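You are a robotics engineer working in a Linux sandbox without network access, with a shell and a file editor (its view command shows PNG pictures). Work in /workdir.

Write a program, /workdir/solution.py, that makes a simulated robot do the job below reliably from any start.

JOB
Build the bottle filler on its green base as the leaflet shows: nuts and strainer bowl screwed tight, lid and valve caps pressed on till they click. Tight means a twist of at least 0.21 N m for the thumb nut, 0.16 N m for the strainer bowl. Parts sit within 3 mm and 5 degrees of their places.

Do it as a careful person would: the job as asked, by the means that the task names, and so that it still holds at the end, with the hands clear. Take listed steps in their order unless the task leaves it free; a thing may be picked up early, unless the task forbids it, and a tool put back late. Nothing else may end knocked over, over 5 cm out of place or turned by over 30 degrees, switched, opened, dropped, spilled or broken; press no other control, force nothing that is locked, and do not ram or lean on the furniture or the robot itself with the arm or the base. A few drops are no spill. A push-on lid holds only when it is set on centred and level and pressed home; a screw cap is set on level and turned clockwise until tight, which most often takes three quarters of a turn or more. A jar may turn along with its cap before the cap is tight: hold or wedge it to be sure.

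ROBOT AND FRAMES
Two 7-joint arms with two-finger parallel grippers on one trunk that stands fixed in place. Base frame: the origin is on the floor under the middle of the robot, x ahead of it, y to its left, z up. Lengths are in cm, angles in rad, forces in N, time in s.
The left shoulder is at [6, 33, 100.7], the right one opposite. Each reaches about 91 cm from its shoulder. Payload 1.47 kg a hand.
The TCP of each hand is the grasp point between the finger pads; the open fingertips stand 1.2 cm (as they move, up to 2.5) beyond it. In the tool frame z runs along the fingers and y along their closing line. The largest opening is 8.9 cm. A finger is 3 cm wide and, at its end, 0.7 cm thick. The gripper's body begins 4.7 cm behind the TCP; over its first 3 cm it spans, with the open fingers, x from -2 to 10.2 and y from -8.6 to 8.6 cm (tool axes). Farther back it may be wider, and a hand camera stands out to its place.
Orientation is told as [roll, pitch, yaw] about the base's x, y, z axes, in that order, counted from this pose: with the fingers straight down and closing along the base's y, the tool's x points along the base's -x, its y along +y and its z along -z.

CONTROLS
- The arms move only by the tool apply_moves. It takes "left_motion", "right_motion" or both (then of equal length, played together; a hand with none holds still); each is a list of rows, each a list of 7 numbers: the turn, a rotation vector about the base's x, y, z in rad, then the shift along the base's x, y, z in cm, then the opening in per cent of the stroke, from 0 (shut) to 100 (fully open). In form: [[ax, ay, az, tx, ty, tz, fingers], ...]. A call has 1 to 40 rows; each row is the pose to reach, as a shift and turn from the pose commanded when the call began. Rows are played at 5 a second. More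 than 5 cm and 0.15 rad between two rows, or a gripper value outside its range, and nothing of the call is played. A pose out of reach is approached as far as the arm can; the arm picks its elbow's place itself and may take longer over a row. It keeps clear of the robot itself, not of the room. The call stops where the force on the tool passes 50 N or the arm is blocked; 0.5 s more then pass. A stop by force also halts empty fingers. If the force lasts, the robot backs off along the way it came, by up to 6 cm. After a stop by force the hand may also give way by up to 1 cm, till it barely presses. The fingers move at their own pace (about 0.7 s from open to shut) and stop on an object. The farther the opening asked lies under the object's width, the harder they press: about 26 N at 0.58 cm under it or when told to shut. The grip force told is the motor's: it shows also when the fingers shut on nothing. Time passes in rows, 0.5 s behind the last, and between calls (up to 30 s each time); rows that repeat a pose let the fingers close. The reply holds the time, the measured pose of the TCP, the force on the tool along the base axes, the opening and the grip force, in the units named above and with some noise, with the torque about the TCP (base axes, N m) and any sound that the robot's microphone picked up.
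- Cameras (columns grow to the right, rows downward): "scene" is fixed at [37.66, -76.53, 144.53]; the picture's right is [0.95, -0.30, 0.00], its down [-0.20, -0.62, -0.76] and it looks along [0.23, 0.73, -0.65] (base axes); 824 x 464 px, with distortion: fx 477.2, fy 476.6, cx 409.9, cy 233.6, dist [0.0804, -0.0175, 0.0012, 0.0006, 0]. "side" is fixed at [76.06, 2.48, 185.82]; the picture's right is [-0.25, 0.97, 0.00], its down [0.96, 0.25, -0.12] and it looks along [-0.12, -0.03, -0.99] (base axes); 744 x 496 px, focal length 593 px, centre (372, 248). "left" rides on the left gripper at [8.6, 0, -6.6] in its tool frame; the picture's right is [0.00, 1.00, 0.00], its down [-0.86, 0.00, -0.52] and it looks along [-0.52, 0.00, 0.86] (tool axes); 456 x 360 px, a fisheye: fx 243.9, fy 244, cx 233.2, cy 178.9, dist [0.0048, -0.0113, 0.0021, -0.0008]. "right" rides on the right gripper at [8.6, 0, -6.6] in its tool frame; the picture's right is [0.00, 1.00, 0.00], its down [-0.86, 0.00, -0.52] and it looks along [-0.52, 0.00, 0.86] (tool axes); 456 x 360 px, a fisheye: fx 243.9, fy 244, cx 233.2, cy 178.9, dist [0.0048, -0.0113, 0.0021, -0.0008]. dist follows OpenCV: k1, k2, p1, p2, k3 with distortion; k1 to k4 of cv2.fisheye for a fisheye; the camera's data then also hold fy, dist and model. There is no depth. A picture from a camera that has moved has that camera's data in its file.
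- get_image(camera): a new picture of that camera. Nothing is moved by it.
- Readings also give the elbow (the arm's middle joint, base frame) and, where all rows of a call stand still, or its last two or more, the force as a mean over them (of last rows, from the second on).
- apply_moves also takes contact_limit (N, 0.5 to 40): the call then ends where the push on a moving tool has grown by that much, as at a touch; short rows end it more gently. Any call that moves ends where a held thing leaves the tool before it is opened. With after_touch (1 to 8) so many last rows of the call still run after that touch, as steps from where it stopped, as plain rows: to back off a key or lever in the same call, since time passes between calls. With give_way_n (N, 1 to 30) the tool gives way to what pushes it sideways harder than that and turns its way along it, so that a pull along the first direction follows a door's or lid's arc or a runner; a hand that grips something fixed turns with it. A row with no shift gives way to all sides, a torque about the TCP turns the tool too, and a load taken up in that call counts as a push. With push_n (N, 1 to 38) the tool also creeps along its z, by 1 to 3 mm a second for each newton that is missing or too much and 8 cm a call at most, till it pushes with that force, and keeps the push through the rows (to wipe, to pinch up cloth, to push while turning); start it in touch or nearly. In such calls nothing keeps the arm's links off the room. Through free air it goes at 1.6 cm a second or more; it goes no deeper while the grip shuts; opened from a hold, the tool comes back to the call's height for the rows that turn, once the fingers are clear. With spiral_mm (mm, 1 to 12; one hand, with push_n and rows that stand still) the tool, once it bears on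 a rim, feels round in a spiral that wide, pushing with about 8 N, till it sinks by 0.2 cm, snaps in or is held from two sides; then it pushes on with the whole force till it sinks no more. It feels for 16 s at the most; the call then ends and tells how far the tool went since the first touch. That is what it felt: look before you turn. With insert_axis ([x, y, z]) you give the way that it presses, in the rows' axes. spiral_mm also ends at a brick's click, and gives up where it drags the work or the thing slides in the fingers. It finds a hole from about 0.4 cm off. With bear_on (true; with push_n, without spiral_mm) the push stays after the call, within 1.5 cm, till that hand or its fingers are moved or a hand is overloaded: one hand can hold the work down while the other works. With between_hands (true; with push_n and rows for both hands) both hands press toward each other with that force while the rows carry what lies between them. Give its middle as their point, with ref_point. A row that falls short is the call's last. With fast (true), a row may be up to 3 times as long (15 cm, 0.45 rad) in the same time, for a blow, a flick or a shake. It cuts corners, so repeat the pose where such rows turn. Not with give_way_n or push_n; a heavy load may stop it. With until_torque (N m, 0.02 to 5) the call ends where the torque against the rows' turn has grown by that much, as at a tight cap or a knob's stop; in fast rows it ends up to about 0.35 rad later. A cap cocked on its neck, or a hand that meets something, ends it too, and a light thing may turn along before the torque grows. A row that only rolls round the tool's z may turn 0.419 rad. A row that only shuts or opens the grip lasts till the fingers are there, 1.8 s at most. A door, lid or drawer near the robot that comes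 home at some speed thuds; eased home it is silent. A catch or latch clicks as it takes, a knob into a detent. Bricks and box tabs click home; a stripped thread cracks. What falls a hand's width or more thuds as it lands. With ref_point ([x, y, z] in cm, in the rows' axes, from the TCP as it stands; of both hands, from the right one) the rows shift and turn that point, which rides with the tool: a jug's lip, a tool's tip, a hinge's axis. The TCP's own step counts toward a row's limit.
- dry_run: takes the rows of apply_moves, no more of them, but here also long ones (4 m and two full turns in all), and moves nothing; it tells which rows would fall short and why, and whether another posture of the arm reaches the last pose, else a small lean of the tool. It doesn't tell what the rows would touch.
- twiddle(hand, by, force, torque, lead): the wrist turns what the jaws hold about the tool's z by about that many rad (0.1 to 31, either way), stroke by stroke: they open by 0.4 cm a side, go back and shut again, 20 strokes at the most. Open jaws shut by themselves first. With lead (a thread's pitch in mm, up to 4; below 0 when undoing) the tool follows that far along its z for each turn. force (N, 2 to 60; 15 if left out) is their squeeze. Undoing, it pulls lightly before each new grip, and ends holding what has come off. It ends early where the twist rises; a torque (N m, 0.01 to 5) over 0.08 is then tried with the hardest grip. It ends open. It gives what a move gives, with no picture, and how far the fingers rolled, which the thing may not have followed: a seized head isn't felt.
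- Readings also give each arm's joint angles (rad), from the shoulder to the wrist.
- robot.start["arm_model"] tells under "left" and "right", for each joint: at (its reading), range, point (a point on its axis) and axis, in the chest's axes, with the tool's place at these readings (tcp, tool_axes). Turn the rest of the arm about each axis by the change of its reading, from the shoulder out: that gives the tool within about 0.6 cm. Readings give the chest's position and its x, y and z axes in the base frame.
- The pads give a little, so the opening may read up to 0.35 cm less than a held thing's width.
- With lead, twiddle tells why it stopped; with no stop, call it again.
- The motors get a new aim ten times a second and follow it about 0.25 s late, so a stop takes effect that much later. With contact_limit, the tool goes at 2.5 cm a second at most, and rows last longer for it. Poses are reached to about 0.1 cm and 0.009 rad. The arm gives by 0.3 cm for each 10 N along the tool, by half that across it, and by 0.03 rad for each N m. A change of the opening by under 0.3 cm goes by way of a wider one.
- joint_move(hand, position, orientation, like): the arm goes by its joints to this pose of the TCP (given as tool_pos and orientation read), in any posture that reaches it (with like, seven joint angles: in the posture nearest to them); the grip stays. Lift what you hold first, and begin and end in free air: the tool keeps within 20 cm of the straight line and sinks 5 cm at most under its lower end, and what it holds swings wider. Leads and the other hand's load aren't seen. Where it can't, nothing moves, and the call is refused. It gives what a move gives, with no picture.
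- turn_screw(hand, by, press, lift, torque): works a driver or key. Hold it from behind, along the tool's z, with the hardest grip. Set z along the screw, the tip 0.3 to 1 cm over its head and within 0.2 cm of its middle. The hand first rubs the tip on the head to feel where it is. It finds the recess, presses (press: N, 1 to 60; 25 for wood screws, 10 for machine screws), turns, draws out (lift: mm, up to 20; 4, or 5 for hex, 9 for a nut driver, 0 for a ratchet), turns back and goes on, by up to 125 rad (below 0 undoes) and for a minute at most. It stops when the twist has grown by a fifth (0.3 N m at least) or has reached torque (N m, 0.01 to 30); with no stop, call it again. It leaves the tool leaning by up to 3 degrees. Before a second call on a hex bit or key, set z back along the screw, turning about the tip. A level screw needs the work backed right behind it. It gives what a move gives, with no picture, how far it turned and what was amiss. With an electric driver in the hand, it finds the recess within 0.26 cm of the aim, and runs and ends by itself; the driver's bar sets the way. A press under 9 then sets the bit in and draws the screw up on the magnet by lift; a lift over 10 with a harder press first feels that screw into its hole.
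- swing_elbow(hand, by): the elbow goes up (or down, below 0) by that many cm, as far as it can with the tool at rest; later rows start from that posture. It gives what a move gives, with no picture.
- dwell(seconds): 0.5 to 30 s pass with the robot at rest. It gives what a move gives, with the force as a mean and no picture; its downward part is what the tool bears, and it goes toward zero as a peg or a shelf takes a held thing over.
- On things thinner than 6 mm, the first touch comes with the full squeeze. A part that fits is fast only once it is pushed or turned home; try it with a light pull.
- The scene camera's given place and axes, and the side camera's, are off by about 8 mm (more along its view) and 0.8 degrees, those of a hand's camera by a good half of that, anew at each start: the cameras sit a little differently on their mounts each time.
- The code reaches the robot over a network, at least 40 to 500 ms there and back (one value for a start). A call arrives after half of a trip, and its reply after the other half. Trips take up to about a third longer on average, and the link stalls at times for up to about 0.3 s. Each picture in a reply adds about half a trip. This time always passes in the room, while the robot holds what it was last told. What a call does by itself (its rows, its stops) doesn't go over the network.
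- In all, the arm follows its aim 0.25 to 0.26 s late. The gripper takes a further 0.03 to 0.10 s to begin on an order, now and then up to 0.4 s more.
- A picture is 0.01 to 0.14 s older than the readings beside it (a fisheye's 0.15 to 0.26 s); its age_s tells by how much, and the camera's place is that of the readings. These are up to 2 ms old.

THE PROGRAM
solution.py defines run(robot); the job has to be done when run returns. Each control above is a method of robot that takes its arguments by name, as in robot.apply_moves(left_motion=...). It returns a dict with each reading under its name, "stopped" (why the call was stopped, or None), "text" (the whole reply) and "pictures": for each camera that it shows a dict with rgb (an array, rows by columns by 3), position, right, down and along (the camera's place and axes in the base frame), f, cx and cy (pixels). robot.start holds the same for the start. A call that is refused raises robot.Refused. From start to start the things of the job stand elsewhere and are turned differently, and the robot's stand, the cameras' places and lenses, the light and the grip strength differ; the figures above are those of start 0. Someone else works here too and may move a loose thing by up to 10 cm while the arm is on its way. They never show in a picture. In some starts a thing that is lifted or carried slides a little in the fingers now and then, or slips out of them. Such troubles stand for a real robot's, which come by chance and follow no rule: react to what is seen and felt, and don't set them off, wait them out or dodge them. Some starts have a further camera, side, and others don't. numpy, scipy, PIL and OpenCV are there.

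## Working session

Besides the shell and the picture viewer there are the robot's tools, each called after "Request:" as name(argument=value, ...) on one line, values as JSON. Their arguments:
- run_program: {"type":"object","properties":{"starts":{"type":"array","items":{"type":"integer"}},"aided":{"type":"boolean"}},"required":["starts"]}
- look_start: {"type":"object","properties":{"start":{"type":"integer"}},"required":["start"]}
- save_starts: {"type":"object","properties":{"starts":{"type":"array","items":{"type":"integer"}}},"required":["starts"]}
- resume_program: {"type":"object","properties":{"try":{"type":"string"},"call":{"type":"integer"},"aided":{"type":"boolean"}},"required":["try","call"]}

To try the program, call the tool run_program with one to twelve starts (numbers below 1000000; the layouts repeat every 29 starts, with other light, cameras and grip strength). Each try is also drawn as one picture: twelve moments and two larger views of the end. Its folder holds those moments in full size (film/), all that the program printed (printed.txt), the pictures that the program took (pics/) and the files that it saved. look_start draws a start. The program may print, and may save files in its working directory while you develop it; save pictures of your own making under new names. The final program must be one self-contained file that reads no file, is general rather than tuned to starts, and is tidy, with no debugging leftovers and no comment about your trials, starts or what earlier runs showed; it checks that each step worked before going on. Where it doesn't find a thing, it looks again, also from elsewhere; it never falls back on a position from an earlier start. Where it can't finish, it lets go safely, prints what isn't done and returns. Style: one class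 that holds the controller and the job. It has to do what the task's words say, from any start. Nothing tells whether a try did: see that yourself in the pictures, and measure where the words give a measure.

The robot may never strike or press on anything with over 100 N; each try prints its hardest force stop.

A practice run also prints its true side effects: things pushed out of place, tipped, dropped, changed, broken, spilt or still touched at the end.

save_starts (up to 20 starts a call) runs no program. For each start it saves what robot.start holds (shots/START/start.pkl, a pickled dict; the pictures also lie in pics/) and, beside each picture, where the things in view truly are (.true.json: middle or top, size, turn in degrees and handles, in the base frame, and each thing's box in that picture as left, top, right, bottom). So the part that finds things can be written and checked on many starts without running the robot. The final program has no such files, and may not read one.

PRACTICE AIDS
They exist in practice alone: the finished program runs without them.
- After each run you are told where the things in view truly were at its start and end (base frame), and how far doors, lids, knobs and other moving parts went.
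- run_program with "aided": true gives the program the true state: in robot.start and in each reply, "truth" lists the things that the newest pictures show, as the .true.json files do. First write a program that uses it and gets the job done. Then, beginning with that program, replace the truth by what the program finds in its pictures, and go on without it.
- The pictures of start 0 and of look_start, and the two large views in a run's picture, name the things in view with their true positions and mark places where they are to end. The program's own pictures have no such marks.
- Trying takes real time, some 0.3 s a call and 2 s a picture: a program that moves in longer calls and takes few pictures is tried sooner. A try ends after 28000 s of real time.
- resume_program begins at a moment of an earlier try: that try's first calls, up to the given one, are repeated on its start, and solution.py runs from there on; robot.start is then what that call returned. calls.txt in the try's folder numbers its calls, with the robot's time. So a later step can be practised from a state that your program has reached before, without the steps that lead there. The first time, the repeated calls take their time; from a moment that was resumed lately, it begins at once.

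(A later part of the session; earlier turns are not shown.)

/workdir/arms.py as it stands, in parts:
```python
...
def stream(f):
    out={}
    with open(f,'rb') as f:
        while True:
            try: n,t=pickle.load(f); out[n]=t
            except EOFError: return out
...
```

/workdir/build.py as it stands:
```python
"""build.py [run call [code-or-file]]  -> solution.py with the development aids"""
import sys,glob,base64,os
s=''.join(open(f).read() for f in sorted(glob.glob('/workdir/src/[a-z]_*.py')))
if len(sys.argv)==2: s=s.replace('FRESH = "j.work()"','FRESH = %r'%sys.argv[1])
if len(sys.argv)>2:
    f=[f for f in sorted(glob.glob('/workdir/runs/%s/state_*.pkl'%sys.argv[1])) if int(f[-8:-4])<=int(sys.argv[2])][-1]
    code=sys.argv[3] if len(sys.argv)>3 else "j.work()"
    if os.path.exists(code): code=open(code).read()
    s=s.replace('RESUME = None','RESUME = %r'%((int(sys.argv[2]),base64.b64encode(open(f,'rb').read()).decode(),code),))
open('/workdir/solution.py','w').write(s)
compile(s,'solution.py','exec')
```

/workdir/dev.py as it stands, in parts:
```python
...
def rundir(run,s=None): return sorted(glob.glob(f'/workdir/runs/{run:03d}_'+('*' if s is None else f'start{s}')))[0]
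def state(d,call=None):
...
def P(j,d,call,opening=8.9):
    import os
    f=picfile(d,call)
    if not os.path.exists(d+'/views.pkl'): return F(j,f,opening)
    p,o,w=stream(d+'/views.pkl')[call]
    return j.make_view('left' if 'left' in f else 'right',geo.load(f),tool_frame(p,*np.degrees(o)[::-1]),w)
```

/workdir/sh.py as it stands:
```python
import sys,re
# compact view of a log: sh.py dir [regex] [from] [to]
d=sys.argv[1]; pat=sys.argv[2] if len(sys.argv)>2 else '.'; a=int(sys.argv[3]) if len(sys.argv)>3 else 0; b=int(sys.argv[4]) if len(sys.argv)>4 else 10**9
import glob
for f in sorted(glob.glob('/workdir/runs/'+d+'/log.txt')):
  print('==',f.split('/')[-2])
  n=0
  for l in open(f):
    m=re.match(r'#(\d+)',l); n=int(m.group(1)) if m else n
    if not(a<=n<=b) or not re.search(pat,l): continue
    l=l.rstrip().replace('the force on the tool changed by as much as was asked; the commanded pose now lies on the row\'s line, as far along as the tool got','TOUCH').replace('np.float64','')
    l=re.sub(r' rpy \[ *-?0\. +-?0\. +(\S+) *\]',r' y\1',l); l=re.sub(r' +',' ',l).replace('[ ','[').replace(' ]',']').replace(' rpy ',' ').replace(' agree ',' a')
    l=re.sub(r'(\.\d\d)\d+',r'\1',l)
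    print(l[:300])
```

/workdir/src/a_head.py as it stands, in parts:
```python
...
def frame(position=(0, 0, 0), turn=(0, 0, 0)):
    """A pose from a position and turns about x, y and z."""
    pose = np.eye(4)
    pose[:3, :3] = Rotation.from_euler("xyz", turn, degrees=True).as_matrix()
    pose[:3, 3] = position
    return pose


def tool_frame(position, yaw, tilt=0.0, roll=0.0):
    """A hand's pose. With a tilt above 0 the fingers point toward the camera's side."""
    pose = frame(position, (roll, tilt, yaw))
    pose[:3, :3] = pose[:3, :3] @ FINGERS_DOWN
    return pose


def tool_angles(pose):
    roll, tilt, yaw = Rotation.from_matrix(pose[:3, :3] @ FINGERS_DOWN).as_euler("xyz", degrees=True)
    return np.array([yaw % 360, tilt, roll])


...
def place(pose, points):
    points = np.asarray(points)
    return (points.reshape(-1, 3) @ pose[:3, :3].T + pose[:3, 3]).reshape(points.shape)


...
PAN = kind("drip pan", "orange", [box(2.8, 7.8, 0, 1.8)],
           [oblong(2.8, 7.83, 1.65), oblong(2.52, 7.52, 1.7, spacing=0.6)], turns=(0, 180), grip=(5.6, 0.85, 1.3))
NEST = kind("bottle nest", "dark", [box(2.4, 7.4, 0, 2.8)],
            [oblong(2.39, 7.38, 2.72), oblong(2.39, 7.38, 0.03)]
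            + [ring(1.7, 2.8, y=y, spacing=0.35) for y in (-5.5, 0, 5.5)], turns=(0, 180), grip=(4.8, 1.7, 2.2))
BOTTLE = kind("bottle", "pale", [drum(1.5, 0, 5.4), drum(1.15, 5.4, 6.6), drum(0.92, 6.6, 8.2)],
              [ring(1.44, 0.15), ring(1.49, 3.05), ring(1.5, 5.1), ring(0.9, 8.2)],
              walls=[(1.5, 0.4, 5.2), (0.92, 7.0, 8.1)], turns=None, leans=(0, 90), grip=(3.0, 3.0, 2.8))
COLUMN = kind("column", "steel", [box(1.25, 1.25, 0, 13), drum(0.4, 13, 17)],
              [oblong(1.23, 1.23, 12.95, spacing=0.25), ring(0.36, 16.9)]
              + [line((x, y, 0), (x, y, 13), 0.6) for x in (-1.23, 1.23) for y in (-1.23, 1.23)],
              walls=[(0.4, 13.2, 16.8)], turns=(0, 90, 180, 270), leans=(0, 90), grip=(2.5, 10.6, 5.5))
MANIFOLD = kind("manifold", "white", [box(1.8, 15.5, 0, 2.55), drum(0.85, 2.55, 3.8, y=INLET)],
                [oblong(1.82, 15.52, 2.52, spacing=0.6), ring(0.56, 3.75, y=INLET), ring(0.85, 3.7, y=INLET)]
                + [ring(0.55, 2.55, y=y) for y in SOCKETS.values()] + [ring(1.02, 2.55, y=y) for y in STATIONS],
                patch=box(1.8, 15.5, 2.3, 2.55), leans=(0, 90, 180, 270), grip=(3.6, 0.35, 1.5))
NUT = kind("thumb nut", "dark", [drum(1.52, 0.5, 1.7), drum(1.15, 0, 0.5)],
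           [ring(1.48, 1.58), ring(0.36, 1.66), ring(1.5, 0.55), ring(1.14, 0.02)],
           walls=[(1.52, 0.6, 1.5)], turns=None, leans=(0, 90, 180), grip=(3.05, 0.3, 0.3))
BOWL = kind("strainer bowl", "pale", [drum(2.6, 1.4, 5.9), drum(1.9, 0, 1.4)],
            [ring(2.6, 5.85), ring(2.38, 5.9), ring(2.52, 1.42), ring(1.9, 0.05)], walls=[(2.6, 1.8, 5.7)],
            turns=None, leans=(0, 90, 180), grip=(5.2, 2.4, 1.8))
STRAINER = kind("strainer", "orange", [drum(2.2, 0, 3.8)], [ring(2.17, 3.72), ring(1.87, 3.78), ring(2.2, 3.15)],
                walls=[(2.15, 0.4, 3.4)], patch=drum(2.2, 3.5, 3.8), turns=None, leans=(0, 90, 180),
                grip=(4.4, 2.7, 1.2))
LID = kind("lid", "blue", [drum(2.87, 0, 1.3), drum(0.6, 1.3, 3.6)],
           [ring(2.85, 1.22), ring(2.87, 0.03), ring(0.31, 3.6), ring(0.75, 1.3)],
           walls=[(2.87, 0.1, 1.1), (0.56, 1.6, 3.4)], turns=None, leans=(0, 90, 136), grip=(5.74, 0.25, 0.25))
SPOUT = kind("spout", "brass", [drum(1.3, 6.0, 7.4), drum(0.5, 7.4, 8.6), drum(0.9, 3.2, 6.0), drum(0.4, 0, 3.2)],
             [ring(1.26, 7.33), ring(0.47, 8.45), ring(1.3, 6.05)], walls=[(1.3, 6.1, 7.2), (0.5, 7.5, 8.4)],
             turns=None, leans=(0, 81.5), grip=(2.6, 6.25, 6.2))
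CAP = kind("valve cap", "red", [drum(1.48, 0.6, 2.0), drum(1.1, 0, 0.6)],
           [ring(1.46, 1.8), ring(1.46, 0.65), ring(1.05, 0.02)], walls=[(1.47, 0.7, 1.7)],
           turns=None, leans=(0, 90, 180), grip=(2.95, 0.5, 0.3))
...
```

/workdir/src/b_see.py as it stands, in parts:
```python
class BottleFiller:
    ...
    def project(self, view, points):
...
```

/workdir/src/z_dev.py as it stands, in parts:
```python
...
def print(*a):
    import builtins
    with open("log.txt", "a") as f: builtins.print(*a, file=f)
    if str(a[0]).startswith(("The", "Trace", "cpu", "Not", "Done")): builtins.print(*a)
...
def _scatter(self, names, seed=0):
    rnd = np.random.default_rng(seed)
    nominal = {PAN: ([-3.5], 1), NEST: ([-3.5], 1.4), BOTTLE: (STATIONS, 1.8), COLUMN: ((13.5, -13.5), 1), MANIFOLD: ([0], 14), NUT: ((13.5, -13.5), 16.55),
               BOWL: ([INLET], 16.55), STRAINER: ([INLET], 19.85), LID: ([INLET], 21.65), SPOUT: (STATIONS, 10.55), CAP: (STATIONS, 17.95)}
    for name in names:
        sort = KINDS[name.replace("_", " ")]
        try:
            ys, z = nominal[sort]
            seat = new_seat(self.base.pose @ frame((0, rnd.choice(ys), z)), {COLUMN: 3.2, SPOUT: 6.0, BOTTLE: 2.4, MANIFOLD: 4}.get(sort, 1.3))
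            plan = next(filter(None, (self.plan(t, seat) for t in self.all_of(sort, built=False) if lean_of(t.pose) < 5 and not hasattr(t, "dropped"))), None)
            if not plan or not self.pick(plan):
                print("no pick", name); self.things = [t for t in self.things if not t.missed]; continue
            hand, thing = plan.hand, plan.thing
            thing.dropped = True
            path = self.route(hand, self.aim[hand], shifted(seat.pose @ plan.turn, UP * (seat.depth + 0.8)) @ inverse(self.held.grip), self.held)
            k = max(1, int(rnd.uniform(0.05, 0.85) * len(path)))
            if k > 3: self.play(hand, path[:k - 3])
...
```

View /workdir/v/a.png

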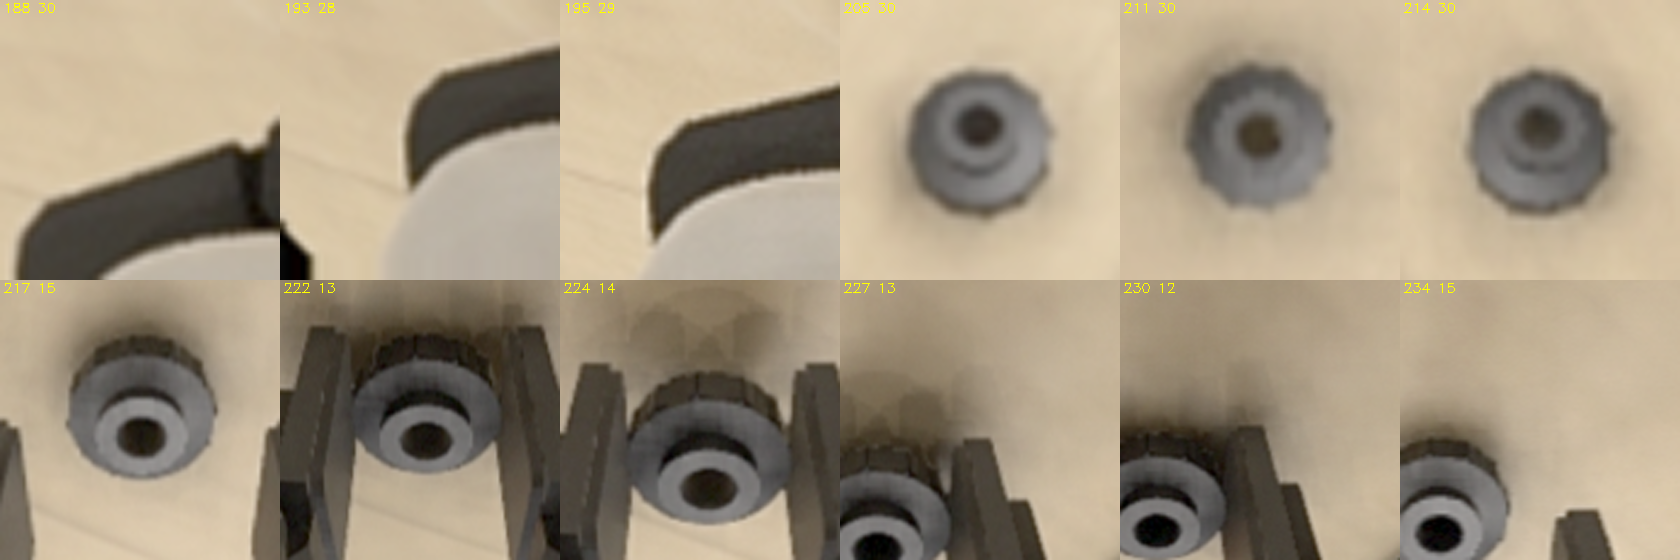

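Request:
run_program(starts=[1,2,3,4], aided=true)

```text
start 1: the program ran to its end; ended at 193 s after 108 calls; force stops 0; side effects: none; picture: runs/025_start1/film.png
truly, at the start (base frame, cm): drip pan middle [57.6, 27.5, 74.9], turned -96.0 degrees; bottle nest middle [67.8, 27.6, 75.4], turned -91.0 degrees; sample bottle middle [75.7, 40.2, 78.1], turned -110.0 degrees; sample bottle middle [75.0, 32.0, 78.1], turned -121.0 degrees; sample bottle middle [78.4, 24.5, 78.1], turned -97.0 degrees; filler column middle [73.0, -22.5, 83.1], turned -90.0 degrees; filler column middle [73.0, -27.7, 83.1], turned -90.0 degrees; manifold middle [55.8, 2.3, 75.9], turned -85.0 degrees; filling spout middle [73.0, -32.7, 79.3], turned -90.0 degrees; filling spout middle [73.0, -37.5, 79.3], turned -90.0 degrees; filling spout middle [73.0, -42.3, 79.3], turned -90.0 degrees; strainer middle [57.1, -30.2, 75.9], turned -82.0 degrees; thumb nut middle [79.9, 10.6, 74.8], turned -108.0 degrees; thumb nut middle [79.1, -0.4, 74.8], turned -112.0 degrees; valve cap middle [66.1, -24.8, 75.0], turned -103.0 degrees; valve cap middle [64.9, -32.0, 75.0], turned -84.0 degrees
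truly, at the end (base frame, cm): drip pan middle [69.5, -2.5, 75.9], turned -90.0 degrees; bottle nest middle [69.5, -2.5, 76.8], turned -90.0 degrees; sample bottle middle [75.7, 40.2, 78.1], turned -110.0 degrees; sample bottle middle [75.0, 32.0, 78.1], turned -121.0 degrees; sample bottle middle [78.4, 24.5, 78.1], turned -97.0 degrees; filler column middle [73.0, -22.5, 83.1], turned -90.0 degrees; filler column middle [73.0, -27.7, 83.1], turned -90.0 degrees; manifold middle [55.8, 2.3, 75.9], turned -85.0 degrees; filling spout middle [73.0, -32.7, 79.3], turned -90.0 degrees; filling spout middle [73.0, -37.5, 79.3], turned -90.0 degrees; filling spout middle [73.0, -42.3, 79.3], turned -90.0 degrees; strainer middle [57.1, -30.2, 75.9], turned -82.0 degrees; thumb nut middle [79.9, 10.6, 74.8], turned -108.0 degrees; thumb nut middle [79.1, -0.4, 74.8], turned -112.0 degrees; valve cap middle [66.1, -24.8, 75.0], turned -103.0 degrees; valve cap middle [64.9, -32.0, 75.0], turned -84.0 degrees
Trace , 1.4), BOTTLE: (STATIONS, 1.8), COLUMN: ((13.5, -13.5), 1), MANIFOLD: ([0], 14), NUT: ((13.5, -13.5), 16.55),
              ^^^^^^^^^^^^^^^^^^^^^^^^^^^^^^^^^^^^^^^^^^^^^^^^^^^^^^^^^^^^^^^^^^^^^^^^^^^^^^^^^^^^^^^^^^^^^^^^^^^^^^^^^^^^^^^^^^^^^^^^^^^^^^^^^^^^^^^^^^^^^^
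               BOWL: ([INLET], 16.55), STRAINER: ([INLET], 19.85), LID: ([INLET], 21.65), SPOUT: (STATIONS, 10.55), CAP: (STATIONS, 17.95)}
               ^^^^^^^^^^^^^^^^^^^^^^^^^^^^^^^^^^^^^^^^^^^^^^^^^^^^^^^^^^^^^^^^^^^^^^^^^^^^^^^^^^^^^^^^^^^^^^^^^^^^^^^^^^^^^^^^^^^^^^^^^^^^
TypeError: unhashable type: 'types.SimpleNamespace'

cpu 42.879064444 sim 192.3 calls 108

start 2: the program ran to its end; ended at 215 s after 115 calls; force stops 0; side effects: none; picture: runs/025_start2/film.png
truly, at the start (base frame, cm): drip pan middle [56.9, 32.2, 74.9], turned -87.0 degrees; bottle nest middle [65.4, 31.6, 75.4], turned -97.0 degrees; sample bottle middle [73.2, 42.8, 78.1], turned -93.0 degrees; sample bottle middle [77.9, 30.3, 78.1], turned -61.0 degrees; sample bottle middle [75.1, 22.9, 78.1], turned -91.0 degrees; filler column middle [73.0, -22.5, 83.1], turned -90.0 degrees; filler column middle [73.0, -27.7, 83.1], turned -90.0 degrees; manifold middle [55.4, 4.0, 75.9], turned -93.0 degrees; filling spout middle [73.0, -32.7, 79.3], turned -90.0 degrees; filling spout middle [73.0, -37.5, 79.3], turned -90.0 degrees; filling spout middle [73.0, -42.3, 79.3], turned -90.0 degrees; strainer middle [58.9, -31.4, 75.9], turned -113.0 degrees; thumb nut middle [82.4, 15.1, 74.8], turned -122.0 degrees; thumb nut middle [83.1, -1.6, 74.8], turned -77.0 degrees; valve cap middle [63.8, -20.4, 75.0], turned -82.0 degrees; valve cap middle [67.0, -28.8, 75.0], turned -83.0 degrees
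truly, at the end (base frame, cm): drip pan middle [69.5, -2.4, 75.9], turned -91.0 degrees; bottle nest middle [69.5, -2.5, 76.8], turned -91.0 degrees; sample bottle middle [73.2, 42.8, 78.1], turned -93.0 degrees; sample bottle middle [77.9, 30.3, 78.1], turned -61.0 degrees; sample bottle middle [75.1, 22.9, 78.1], turned -91.0 degrees; filler column middle [73.0, -22.5, 83.1], turned -90.0 degrees; filler column middle [73.0, -27.7, 83.1], turned -90.0 degrees; manifold middle [55.4, 4.0, 75.9], turned -93.0 degrees; filling spout middle [73.0, -32.7, 79.3], turned -90.0 degrees; filling spout middle [73.0, -37.5, 79.3], turned -90.0 degrees; filling spout middle [73.0, -42.3, 79.3], turned -90.0 degrees; strainer middle [58.9, -31.4, 75.9], turned -113.0 degrees; thumb nut middle [82.4, 15.1, 74.8], turned -122.0 degrees; thumb nut middle [83.1, -1.6, 74.8], turned -77.0 degrees; valve cap middle [63.8, -20.4, 75.0], turned -82.0 degrees; valve cap middle [67.0, -28.8, 75.0], turned -83.0 degrees
Trace , 1.4), BOTTLE: (STATIONS, 1.8), COLUMN: ((13.5, -13.5), 1), MANIFOLD: ([0], 14), NUT: ((13.5, -13.5), 16.55),
              ^^^^^^^^^^^^^^^^^^^^^^^^^^^^^^^^^^^^^^^^^^^^^^^^^^^^^^^^^^^^^^^^^^^^^^^^^^^^^^^^^^^^^^^^^^^^^^^^^^^^^^^^^^^^^^^^^^^^^^^^^^^^^^^^^^^^^^^^^^^^^^
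               BOWL: ([INLET], 16.55), STRAINER: ([INLET], 19.85), LID: ([INLET], 21.65), SPOUT: (STATIONS, 10.55), CAP: (STATIONS, 17.95)}
               ^^^^^^^^^^^^^^^^^^^^^^^^^^^^^^^^^^^^^^^^^^^^^^^^^^^^^^^^^^^^^^^^^^^^^^^^^^^^^^^^^^^^^^^^^^^^^^^^^^^^^^^^^^^^^^^^^^^^^^^^^^^^
TypeError: unhashable type: 'types.SimpleNamespace'

cpu 40.877506996 sim 215.1 calls 115

start 3: the program ran to its end; ended at 191 s after 111 calls; force stops 0; side effects: none; picture: runs/025_start3/film.png
truly, at the start (base frame, cm): drip pan middle [56.6, 33.3, 74.9], turned -90.0 degrees; bottle nest middle [66.1, 31.0, 75.4], turned -88.0 degrees; sample bottle middle [71.2, 42.9, 78.1], turned -98.0 degrees; sample bottle middle [76.7, 31.8, 78.1], turned -59.0 degrees; sample bottle middle [73.3, 21.6, 78.1], turned -77.0 degrees; filler column middle [73.0, -22.5, 83.1], turned -90.0 degrees; filler column middle [73.0, -27.7, 83.1], turned -90.0 degrees; manifold middle [56.0, -1.2, 75.9], turned -85.0 degrees; filling spout middle [73.0, -32.7, 79.3], turned -90.0 degrees; filling spout middle [73.0, -37.5, 79.3], turned -90.0 degrees; filling spout middle [73.0, -42.3, 79.3], turned -90.0 degrees; strainer middle [59.4, -31.7, 75.9], turned -78.0 degrees; thumb nut middle [78.5, 13.5, 74.8], turned -107.0 degrees; thumb nut middle [85.0, 1.0, 74.8], turned -61.0 degrees; valve cap middle [66.1, -23.1, 75.0], turned -70.0 degrees; valve cap middle [78.7, -17.6, 75.0], turned -129.0 degrees
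truly, at the end (base frame, cm): drip pan middle [69.6, -2.5, 75.9], turned -90.0 degrees; bottle nest middle [69.5, -2.5, 76.8], turned -90.0 degrees; sample bottle middle [71.2, 42.9, 78.1], turned -98.0 degrees; sample bottle middle [76.7, 31.8, 78.1], turned -59.0 degrees; sample bottle middle [73.3, 21.6, 78.1], turned -77.0 degrees; filler column middle [73.0, -22.5, 83.1], turned -90.0 degrees; filler column middle [73.0, -27.7, 83.1], turned -90.0 degrees; manifold middle [56.0, -1.2, 75.9], turned -85.0 degrees; filling spout middle [73.0, -32.7, 79.3], turned -90.0 degrees; filling spout middle [73.0, -37.5, 79.3], turned -90.0 degrees; filling spout middle [73.0, -42.3, 79.3], turned -90.0 degrees; strainer middle [59.4, -31.7, 75.9], turned -78.0 degrees; thumb nut middle [78.5, 13.5, 74.8], turned -107.0 degrees; thumb nut middle [85.0, 1.0, 74.8], turned -61.0 degrees; valve cap middle [66.1, -23.1, 75.0], turned -70.0 degrees; valve cap middle [78.7, -17.6, 75.0], turned -129.0 degrees
Trace , 1.4), BOTTLE: (STATIONS, 1.8), COLUMN: ((13.5, -13.5), 1), MANIFOLD: ([0], 14), NUT: ((13.5, -13.5), 16.55),
              ^^^^^^^^^^^^^^^^^^^^^^^^^^^^^^^^^^^^^^^^^^^^^^^^^^^^^^^^^^^^^^^^^^^^^^^^^^^^^^^^^^^^^^^^^^^^^^^^^^^^^^^^^^^^^^^^^^^^^^^^^^^^^^^^^^^^^^^^^^^^^^
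               BOWL: ([INLET], 16.55), STRAINER: ([INLET], 19.85), LID: ([INLET], 21.65), SPOUT: (STATIONS, 10.55), CAP: (STATIONS, 17.95)}
               ^^^^^^^^^^^^^^^^^^^^^^^^^^^^^^^^^^^^^^^^^^^^^^^^^^^^^^^^^^^^^^^^^^^^^^^^^^^^^^^^^^^^^^^^^^^^^^^^^^^^^^^^^^^^^^^^^^^^^^^^^^^^
TypeError: unhashable type: 'types.SimpleNamespace'

cpu 41.227328276 sim 190.9 calls 111

start 4: the program ran to its end; ended at 205 s after 107 calls; force stops 0; side effects: none; picture: runs/025_start4/film.png
truly, at the start (base frame, cm): drip pan middle [56.6, 33.3, 74.9], turned -95.0 degrees; bottle nest middle [65.6, 33.0, 75.4], turned -85.0 degrees; sample bottle middle [73.4, 37.7, 78.1], turned -123.0 degrees; sample bottle middle [78.8, 23.7, 78.1], turned -103.0 degrees; sample bottle middle [73.6, 22.9, 78.1], turned -96.0 degrees; filler column middle [73.0, -22.5, 83.1], turned -90.0 degrees; filler column middle [73.0, -27.7, 83.1], turned -90.0 degrees; manifold middle [57.7, -2.7, 75.9], turned -85.0 degrees; filling spout middle [73.0, -32.7, 79.3], turned -90.0 degrees; filling spout middle [73.0, -37.5, 79.3], turned -90.0 degrees; filling spout middle [73.0, -42.3, 79.3], turned -90.0 degrees; strainer middle [55.8, -33.0, 75.9], turned -91.0 degrees; thumb nut middle [79.7, 15.0, 74.8], turned -89.0 degrees; thumb nut middle [79.1, -9.7, 74.8], turned -122.0 degrees; valve cap middle [65.4, -25.2, 75.0], turned -100.0 degrees; valve cap middle [65.8, -32.1, 75.0], turned -73.0 degrees
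truly, at the end (base frame, cm): drip pan middle [69.6, -2.5, 75.9], turned -90.0 degrees; bottle nest middle [69.6, -2.5, 76.8], turned -90.0 degrees; sample bottle middle [73.4, 37.7, 78.1], turned -123.0 degrees; sample bottle middle [78.8, 23.7, 78.1], turned -103.0 degrees; sample bottle middle [73.6, 22.9, 78.1], turned -96.0 degrees; filler column middle [73.0, -22.5, 83.1], turned -90.0 degrees; filler column middle [73.0, -27.7, 83.1], turned -90.0 degrees; manifold middle [57.7, -2.7, 75.9], turned -85.0 degrees; filling spout middle [73.0, -32.7, 79.3], turned -90.0 degrees; filling spout middle [73.0, -37.5, 79.3], turned -90.0 degrees; filling spout middle [73.0, -42.3, 79.3], turned -90.0 degrees; strainer middle [55.8, -33.0, 75.9], turned -91.0 degrees; thumb nut middle [79.7, 15.0, 74.8], turned -89.0 degrees; thumb nut middle [79.1, -9.7, 74.8], turned -122.0 degrees; valve cap middle [65.4, -25.2, 75.0], turned -100.0 degrees; valve cap middle [65.8, -32.1, 75.0], turned -73.0 degrees
Trace , 1.4), BOTTLE: (STATIONS, 1.8), COLUMN: ((13.5, -13.5), 1), MANIFOLD: ([0], 14), NUT: ((13.5, -13.5), 16.55),
              ^^^^^^^^^^^^^^^^^^^^^^^^^^^^^^^^^^^^^^^^^^^^^^^^^^^^^^^^^^^^^^^^^^^^^^^^^^^^^^^^^^^^^^^^^^^^^^^^^^^^^^^^^^^^^^^^^^^^^^^^^^^^^^^^^^^^^^^^^^^^^^
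               BOWL: ([INLET], 16.55), STRAINER: ([INLET], 19.85), LID: ([INLET], 21.65), SPOUT: (STATIONS, 10.55), CAP: (STATIONS, 17.95)}
               ^^^^^^^^^^^^^^^^^^^^^^^^^^^^^^^^^^^^^^^^^^^^^^^^^^^^^^^^^^^^^^^^^^^^^^^^^^^^^^^^^^^^^^^^^^^^^^^^^^^^^^^^^^^^^^^^^^^^^^^^^^^^
TypeError: unhashable type: 'types.SimpleNamespace'

cpu 38.592394859 sim 204.9 calls 107
```

```bash
cd /workdir; export OMP_NUM_THREADS=1 OPENBLAS_NUM_THREADS=1; python3 - <<'E'
import re
s=open('src/z_dev.py').read()
i=s.index('    nominal = {'); k=s.index('    for name in names:')
s=s[:i]+re.sub(r'\b(PAN|NEST|BOTTLE|COLUMN|MANIFOLD|NUT|BOWL|STRAINER|LID|SPOUT|CAP):',r'\1.name:',s[i:k])+s[k:]
s=s.replace('nominal[sort]','nominal[sort.name]').replace('{COLUMN: 3.2, SPOUT: 6.0, BOTTLE: 2.4, MANIFOLD: 4}.get(sort, 1.3)','{"column": 3.2, "spout": 6.0, "bottle": 2.4, "manifold": 4}.get(sort.name, 1.3)')
open('src/z_dev.py','w').write(s)
E
cat > rz.py <<'E'
from dev import *
def rzmap(j,pairs,sort,R=3.2,Z=(-0.6,2.4),s=100):
    """mean contrast of rings (r,z) over views; pairs=(view,pose)"""
    rs=np.arange(0.1,R,0.03); zs=np.arange(*Z,0.03); M=np.zeros((len(zs),len(rs)))
    a=np.linspace(0,2*np.pi,48,endpoint=False)
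    for v,pose in pairs:
        g=np.sqrt((cv2.Sobel(v.tone,cv2.CV_32F,1,0)**2+cv2.Sobel(v.tone,cv2.CV_32F,0,1)**2).sum(2))/8; g=g/(g+8)
        p=np.stack(np.broadcast_arrays(rs[None,:,None]*np.cos(a),rs[None,:,None]*np.sin(a),zs[:,None,None]),-1)
        u=j.project(v,place(pose,p)).astype(np.float32)
        M+=cv2.remap(g.astype(np.float32),u[...,0].reshape(len(zs),-1),u[...,1].reshape(len(zs),-1),cv2.INTER_LINEAR).reshape(p.shape[:3]).mean(2)
    from scipy.ndimage import maximum_filter
    pk=np.argwhere((M==maximum_filter(M,7)))
    return sorted([(round(M[a,b]/len(pairs),2),round(rs[b],2),round(zs[a],2)) for a,b in pk],reverse=True)[:10]
if __name__=='__main__':
    d=rundir(24,29); j=state(d,230)
    pose=frame((68.5,25.1,75.7),(180,0,0))
    print(rzmap(j,[(P(j,d,k),pose) for k in (205,214,217,222)],NUT))
E
python3 rz.py; python3 build.py "j.upto(3); j.scatter('bottle thumb_nut bottle column valve_cap spout strainer lid strainer_bowl manifold bottle column thumb_nut spout valve_cap'.split(), int(j.reading['time_s']*10))"
```

```text
[(np.float64(0.8), np.float64(0.46), np.float64(0.03)), (np.float64(0.74), np.float64(1.54), np.float64(0.69)), (np.float64(0.69), np.float64(0.1), np.float64(0.66)), (np.float64(0.65), np.float64(0.1), np.float64(1.17)), (np.float64(0.64), np.float64(0.22), np.float64(1.89)), (np.float64(0.63), np.float64(0.28), np.float64(1.38)), (np.float64(0.63), np.float64(0.1), np.float64(1.65)), (np.float64(0.62), np.float64(0.76), np.float64(0.84)), (np.float64(0.62), np.float64(0.67), np.float64(0.45)), (np.float64(0.61), np.float64(0.94), np.float64(0.03))]
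```

Request:
run_program(starts=[1,2], aided=true)

```text
start 1: the program ran to its end; ended at 1220 s after 608 calls; force stops 0; side effects: bf column1 on the floor; bf bowl on the floor; bf sieve on the floor; picture: runs/026_start1/film.png
truly, at the start (base frame, cm): drip pan middle [57.6, 27.5, 74.9], turned -96.0 degrees; bottle nest middle [67.8, 27.6, 75.4], turned -91.0 degrees; sample bottle middle [75.7, 40.2, 78.1], turned -110.0 degrees; sample bottle middle [75.0, 32.0, 78.1], turned -121.0 degrees; sample bottle middle [78.4, 24.5, 78.1], turned -97.0 degrees; filler column middle [73.0, -22.5, 83.1], turned -90.0 degrees; filler column middle [73.0, -27.7, 83.1], turned -90.0 degrees; manifold middle [55.8, 2.3, 75.9], turned -85.0 degrees; filling spout middle [73.0, -32.7, 79.3], turned -90.0 degrees; filling spout middle [73.0, -37.5, 79.3], turned -90.0 degrees; filling spout middle [73.0, -42.3, 79.3], turned -90.0 degrees; strainer middle [57.1, -30.2, 75.9], turned -82.0 degrees; thumb nut middle [79.9, 10.6, 74.8], turned -108.0 degrees; thumb nut middle [79.1, -0.4, 74.8], turned -112.0 degrees; valve cap middle [66.1, -24.8, 75.0], turned -103.0 degrees; valve cap middle [64.9, -32.0, 75.0], turned -84.0 degrees
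truly, at the end (base frame, cm): drip pan middle [69.6, -2.5, 75.9], turned -90.0 degrees; bottle nest middle [69.6, -2.5, 76.8], turned -90.0 degrees; sample bottle middle [66.3, 29.9, 75.5], turned -178.0 degrees; sample bottle middle [77.3, 28.5, 75.5], turned -130.0 degrees; sample bottle middle [78.5, 22.5, 78.1], turned -98.0 degrees; filler column middle [73.0, -22.5, 83.1], turned -89.0 degrees; filler column middle [30.2, -13.5, 1.2], turned -48.0 degrees; manifold middle [55.8, 2.3, 75.9], turned -85.0 degrees; filling spout middle [73.0, -32.7, 79.3], turned -90.0 degrees; filling spout middle [70.0, -17.1, 75.0], turned 112.0 degrees; filling spout middle [64.6, -42.5, 75.0], turned -85.0 degrees; strainer middle [97.2, 48.5, 2.2], turned 174.0 degrees; thumb nut middle [78.8, 10.9, 74.8], turned -109.0 degrees; thumb nut middle [83.5, -3.0, 75.6], turned 105.0 degrees; valve cap middle [56.8, -38.9, 75.5], turned -115.0 degrees; valve cap middle [64.4, -31.7, 75.0], turned -80.0 degrees
The bottle slipped out of the fingers.
The thumb nut slipped out of the fingers.
Trace 179 thumb_nut k_at
    self.take_over(hand, STROKE)
    ~~~~~~~~~~~~~~^^^^^^^^^^^^^^
  File "solution.py", line 1006, in take_over
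    self.park(hand)
    ~~~~~~~~~^^^^^^
  File "solution.py", line 998, in park
    raise RuntimeError(f"the {hand} hand can't get clear")
RuntimeError: the left hand can't get clear

The bottle slipped out of the fingers.
The column slipped out of the fingers.
The valve cap slipped out of the fingers.
The spout slipped out of the fingers.
The strainer slipped out of the fingers.
The lid slipped out of the fingers.
The strainer bowl slipped out of the fingers.
The manifold slipped out of the fingers.
The bottle slipped out of the fingers.
The column slipped out of the fingers.
The thumb nut slipped out of the fingers.
The spout slipped out of the fingers.
The valve cap slipped out of the fingers.
cpu 273.94544997 sim 1219.6 calls 608

start 2: the program ran to its end; ended at 218 s after 116 calls; force stops 0; side effects: none; picture: runs/026_start2/film.png
truly, at the start (base frame, cm): drip pan middle [56.9, 32.2, 74.9], turned -87.0 degrees; bottle nest middle [65.4, 31.6, 75.4], turned -97.0 degrees; sample bottle middle [73.2, 42.8, 78.1], turned -93.0 degrees; sample bottle middle [77.9, 30.3, 78.1], turned -61.0 degrees; sample bottle middle [75.1, 22.9, 78.1], turned -91.0 degrees; filler column middle [73.0, -22.5, 83.1], turned -90.0 degrees; filler column middle [73.0, -27.7, 83.1], turned -90.0 degrees; manifold middle [55.4, 4.0, 75.9], turned -93.0 degrees; filling spout middle [73.0, -32.7, 79.3], turned -90.0 degrees; filling spout middle [73.0, -37.5, 79.3], turned -90.0 degrees; filling spout middle [73.0, -42.3, 79.3], turned -90.0 degrees; strainer middle [58.9, -31.4, 75.9], turned -113.0 degrees; thumb nut middle [82.4, 15.1, 74.8], turned -122.0 degrees; thumb nut middle [83.1, -1.6, 74.8], turned -77.0 degrees; valve cap middle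 [63.8, -20.4, 75.0], turned -82.0 degrees; valve cap middle [67.0, -28.8, 75.0], turned -83.0 degrees
truly, at the end (base frame, cm): drip pan middle [63.9, 11.6, 75.7], turned -92.0 degrees; bottle nest middle [65.4, 31.6, 75.4], turned -97.0 degrees; sample bottle middle [73.2, 42.8, 78.1], turned -93.0 degrees; sample bottle middle [77.9, 30.3, 78.1], turned -61.0 degrees; sample bottle middle [75.1, 22.9, 78.1], turned -91.0 degrees; filler column middle [73.0, -22.5, 83.1], turned -90.0 degrees; filler column middle [73.0, -27.7, 83.1], turned -90.0 degrees; manifold middle [55.4, 4.0, 75.9], turned -93.0 degrees; filling spout middle [73.0, -32.7, 79.3], turned -90.0 degrees; filling spout middle [73.0, -37.5, 79.3], turned -90.0 degrees; filling spout middle [73.0, -42.3, 79.3], turned -90.0 degrees; strainer middle [58.9, -31.4, 75.9], turned -113.0 degrees; thumb nut middle [82.4, 15.1, 74.8], turned -122.0 degrees; thumb nut middle [83.1, -1.6, 74.8], turned -77.0 degrees; valve cap middle [63.8, -20.4, 75.0], turned -82.0 degrees; valve cap middle [67.0, -28.8, 75.0], turned -83.0 degrees
The drip pan slipped out of the fingers.
Trace oward_plan(self.built_at(holder, y).pose @ frame((0, offset, z)), y),
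    ~~~~~~~~~~~~^^^^^^^^^^^^^^^^^^^^^^^^^^^^^^^^^^^^^^^^^^^^^^^^^^^^^^^^^^^^^^^^^^^^^^^^^^^^^^^^^^^^^^^^^^^
                                depth, **options))
                                ^^^^^^^^^^^^^^^^^^
  File "solution.py", line 1437, in install
    self.rearrange(loose[0], seat.hands[0], 0.5 * attempt)
    ~~~~~~~~~~~~~~^^^^^^^^^^^^^^^^^^^^^^^^^^^^^^^^^^^^^^^^
  File "solution.py", line 1422, in rearrange
    raise RuntimeError("can't get hold of the " + thing.kind.name)
RuntimeError: can't get hold of the drip pan

cpu 48.388515802 sim 217.7 calls 116
```

```bash
cd /workdir; python3 sh.py '026_start1' 'slipped .*\[|found|FOUND|missed|no pick|CASE|stopped|Trace' | grep -v "held thing left" | cut -c1-220
```

```text
== 026_start1
#77 150s found drip pan [55.74 35.37 74.01] y-4.9 {T[-0.14 0.03 -0.01] y-7 t0}
#96 > stopped in row 10 (left hand): TOUCH
#119 > stopped in row 13 (left hand): TOUCH
#134 243s slipped bottle [78.38 17.43 81.53] [-0.1 0. 0.1] {T[0.02 7.06 -7.53] y-7 t0}
#137 > the left forearm leant on something, up to 26 N | stops so far: 1 | stopped in row 14 (left hand): the arm was blocked (forearm on something outside); the commanded pose is now the measured one
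#158 285s CASE bottle 136
#158 285s found bottle [78.52 22.52 74.01] y-109.1 {T[-0.02 -0.02 -0.01] y-8 t0} [[78.52 22.52 74.01] y-109.1 a0.87 n 616]
#171 319s slipped thumb nut [72.52 13.38 87.84] [-0. -0.3 0.2]
#177 > the left forearm leant on something, up to 41 N | hardest press of base, trunk or arm so far: 39 N | stops so far: 2 | stopped in row 4 (left hand): the arm was blocked; the commanded pose is now the measured one
#179 > the left forearm leant on something, up to 20 N | hardest press of base, trunk or arm so far: 39 N | stops so far: 3 | stopped in row 2 (left hand): the arm was blocked; the commanded pose is now the measured one
Trace 179 thumb_nut k_at
#180 > the left forearm leant on something, up to 37 N | hardest press of base, trunk or arm so far: 39 N | stops so far: 4 | stopped in row 2 (left hand): the arm was blocked; the commanded pose is now the measured one
#195 361s slipped bottle [67.55 14.61 81.49] [-0. 0.3 0.3]
#209 382s CASE bottle 197
#209 382s found bottle [66.48 25.9 75.51] [-92.1 90. 0.] {T[-0.03 -0.09 -0.01] y-88 t90} [[66.48 25.9 75.51] [-92.1 90. 0.] a0.83 n 618]
#223 424s slipped column [68.61 -2.19 82.13] [0.2 0.1 -53.7]
#249 471s CASE column 225
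#249 471s NOT FOUND column [73.03 -27.68 74.61] y0.6 {T[-0.03 5.18 -0.01] y0 t0}
#249 471s NOT FOUND column [73.03 -27.68 74.61] y0.6 {T[-0.03 5.18 -0.01] y0 t0}
#261 521s slipped valve cap [63.19 -17.46 87.64] [-0.1 -0.1 10.]
#282 554s CASE valve_cap 263
#282 554s found valve cap [55.95 -38.41 75.49] [26.5 90. 0.] {T[-0.04 -0.05 0.01] y-25 t90} [[55.95 -38.41 75.49] [26.5 90. 0.] a0.85 n 374]
#297 601s slipped spout [67.66 -33.77 86.84] [0.1 -0.1 -10.7]
#316 629s CASE spout 299
#316 629s found spout [68.78 -42.17 74.17] [74.4 -44.8 -74.8] {T[0.03 -0.03 0.01] y5 t81} [[68.78 -42.17 74.17] [74.4 -44.8 -74.8] a0.87 n 333]
#328 658s slipped strainer [65.16 -4.91 90.91] [0.2 -0.2 -0.2]
#355 706s CASE strainer 330
#355 706s NOT FOUND strainer [56.97 -30.46 74.01] y0.
#355 706s NOT FOUND strainer [56.97 -30.46 74.01] y0.
#367 736s slipped lid [58.77 -34.35 82.32] [-0.2 0.3 -3.9]
#395 788s CASE lid 369
#395 788s found lid [57.73 -47.12 74.01] y-154.8 [[57.73 -47.12 74.01] y-154.8 a0.94 n 688]
#409 828s slipped strainer bowl [65.91 -1.12 87.61] [-0.1 -0.1 18.8]
#438 881s CASE strainer_bowl 411
#438 881s found strainer bowl [62.33 -14.59 76.61] [90.4 90. 0.] [[62.33 -14.59 76.61] [90.4 90. 0.] a0.91 n 799]
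#450 919s slipped manifold [57.76 2.24 80.51] [-0.1 0. 4.6] {T[-1.96 0.05 -6.51] y5 t0}
#464 938s CASE manifold 452
#464 938s found manifold [55.78 2.32 74.01] [-0.1 -0.1 5.2] {T[0.02 -0.02 -0.01] y5 t0} [[55.78 2.32 74.01] [-0.1 -0.1 5.2] a0.89 n 1080]
#474 966s slipped bottle [69.12 29.27 81.55] [-0.1 0.1 -2.1] {T[5.87 2.72 -7.55] y-31 t0}
#488 986s CASE bottle 476
#488 986s found bottle [74.22 31.12 75.68] [92.4 -11.5 49.6] {T[-0.06 0.02 -0.01] y-40 t90} [[74.22 31.12 75.68] [92.4 -11.5 49.6] a0.81 n 624]
#499 1011s slipped column [73. -22.47 79.35] [-0.1 -0. 0.7] {T[-0. 0.06 -4.75] y0 t0}
no pick column
#514 1035s slipped thumb nut [69.47 14.6 92.67] [0.2 -0.1 10.1]
#537 1075s CASE thumb_nut 516
#537 1075s found thumb nut [78.83 10.89 74.01] y-76.3 {T[-0.03 0.01 -0.06] y-19 t0} [[78.83 10.89 74.01] y-76.3 a0.91 n 381]
#551 1112s slipped spout [69.5 -9.48 91.39] [-0.1 -0.1 -49.8]
#571 1144s missed strainer bowl [62.33 -14.59 76.61] [90.4 90. 0.] 0.00
#571 1144s CASE spout 553
#571 1144s found spout [74.23 -16.57 74.26] [72.7 -54.1 -70.4] {T[-0.02 -0.12 -0.01] y202 t81} [[74.23 -16.57 74.26] [72.7 -54.1 -70.4] a0.94 n 333]
#571 1144s NOT FOUND strainer bowl [62.33 -14.59 76.61] [90.4 90. 0.]
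#585 1181s slipped valve cap [66.41 -21.9 80.83] [-0.2 0. 0.]
#608 1220s CASE valve_cap 587
#608 1220s found valve cap [64.38 -31.68 74.01] y-140.1 {T[0.02 -0.02 -0.01] y10 t0} [[64.38 -31.68 74.01] y-140.1 a0.92 n 321]
```

```bash
cd /workdir; python3 sh.py '026_start2' '.' 75 | cut -c1-200 | head -30
```

```text
== 026_start2
#89 170s confirm column [73.05 -22.41 74.61] y-0.3 {T[-0.05 -0.09 -0.01] y0 t0} [[73. -22.47 74.61] y-2. a0.87 n 38] 0.12
#89 170s confirm drip pan [56.86 32.18 74.01] y3.4 [[58.5 22.26 74.01] y1.8 a0.15 n 324] 0.16
#89 170s confirm drip pan [69.47 -2.48 75.01] y-0. [[69.36 -2.04 75.01] y-0.2 a0.75 n 510] 0.00
#116 218s found drip pan [64.08 11.62 74.01] y-1.6 {T[-0.18 -0.02 0.79] y-2 t19}
Trace oward_plan(self.built_at(holder, y).pose @ frame((0, offset, z)), y),
 ~~~~~~~~~~~~^^^^^^^^^^^^^^^^^^^^^^^^^^^^^^^^^^^^^^^^^^^^^^^^^^^^^^^^^^^^^^^^^^^^^^^^^^^^^^^^^^^^^^^^^^^
 depth, **options))
 ^^^^^^^^^^^^^^^^^^
 File "solution.py", line 1437, in install
 self.rearrange(loose[0], seat.hands[0], 0.5 * attempt)
 ~~~~~~~~~~~~~~^^^^^^^^^^^^^^^^^^^^^^^^^^^^^^^^^^^^^^^^
 File "solution.py", line 1422, in rearrange
 raise RuntimeError("can't get hold of the " + thing.kind.name)
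RuntimeError: can't get hold of the drip pan
cpu 48.38 sim 217.7 calls 116
```

```bash
cd /workdir; cat arms.py | head -40; python3 - <<'E'
from dev import *
A=stream(rundir(26,1)+'/arms.pkl')
for n in (136,137,138,176,177,178,179,180):
    if n in A:
        r=A[n]; ro,t,y=np.degrees(r['left_orientation']); p=tool_frame(r['left_tool_pos'],y,t,ro)
        print(n,p[:3,3],tool_angles(p),'wrist',p[:3,3]-24.7*p[:3,2],'elbow',r['left_elbow'],np.round(r['left_joint angles'],2))
E
```

```text
"""arms.py RUNGLOB [every]: joint angles along a run"""
import sys,glob,pickle,numpy as np
np.set_printoptions(suppress=True,precision=2,linewidth=200)
def stream(f):
    out={}
    with open(f,'rb') as f:
        while True:
            try: n,t=pickle.load(f); out[n]=t
            except EOFError: return out
if __name__=='__main__':
  for d in sorted(glob.glob('/workdir/runs/'+sys.argv[1])):
    A=stream(d+'/arms.pkl'); print(d); last={}
    for n,r in A.items():
        for h in('left','right'):
            p=np.array(r[h+'_tool_pos'])
            if h not in last or np.linalg.norm(p-last[h])>float(sys.argv[2]):
                last[h]=p; print(n,h[0],p.round(0),np.degrees(r[h+'_orientation']).round(0),np.array(r[h+'_joint angles']),np.array(r[h+'_elbow']).round(0))
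136 [78.26 17.5  91.23] [170.11  10.03   0.17] wrist [ 74.04  18.31 115.55] elbow [32.65, 29.16, 112.92] [ 0.08  0.98  0.32  0.79 -0.29  1.23  0.14]
137 [69.68 29.83 87.56] [121.24  52.48  -0.97] wrist [ 59.16  46.36 102.6 ] elbow [21.7, 54.76, 113.71] [-1.13  1.05  1.2   1.9  -0.13  0.41 -1.27]
138 [70.55 30.35 90.13] [119.69  45.09  -0.23] wrist [ 61.8   45.5  107.57] elbow [22.35, 52.26, 116.8] [-1.05  0.93  1.16  1.78 -0.14  0.58 -1.18]
177 [70.03 29.94 88.6 ] [96.72 50.08  0.8 ] wrist [ 68.16  48.79 104.45] elbow [26.11, 54.26, 106.1] [-0.99  1.35  1.38  1.4  -0.46  1.12 -1.36]
178 [70.15 30.1  91.67] [96.83 49.96  0.57] wrist [ 68.15  48.9  107.56] elbow [25.71, 53.9, 107.44] [-0.99  1.31  1.41  1.38 -0.43  1.16 -1.34]
179 [69.79 29.68 91.98] [98.72 48.41  0.57] wrist [ 67.23  47.98 108.37] elbow [25.24, 54.31, 108.65] [-1.02  1.27  1.41  1.44 -0.44  1.11 -1.29]
180 [69.49 29.4  91.9 ] [99.81 47.9   1.32] wrist [ 66.93  47.55 108.46] elbow [25.45, 54.52, 108.73] [-1.02  1.26  1.4   1.47 -0.44  1.09 -1.27]
```

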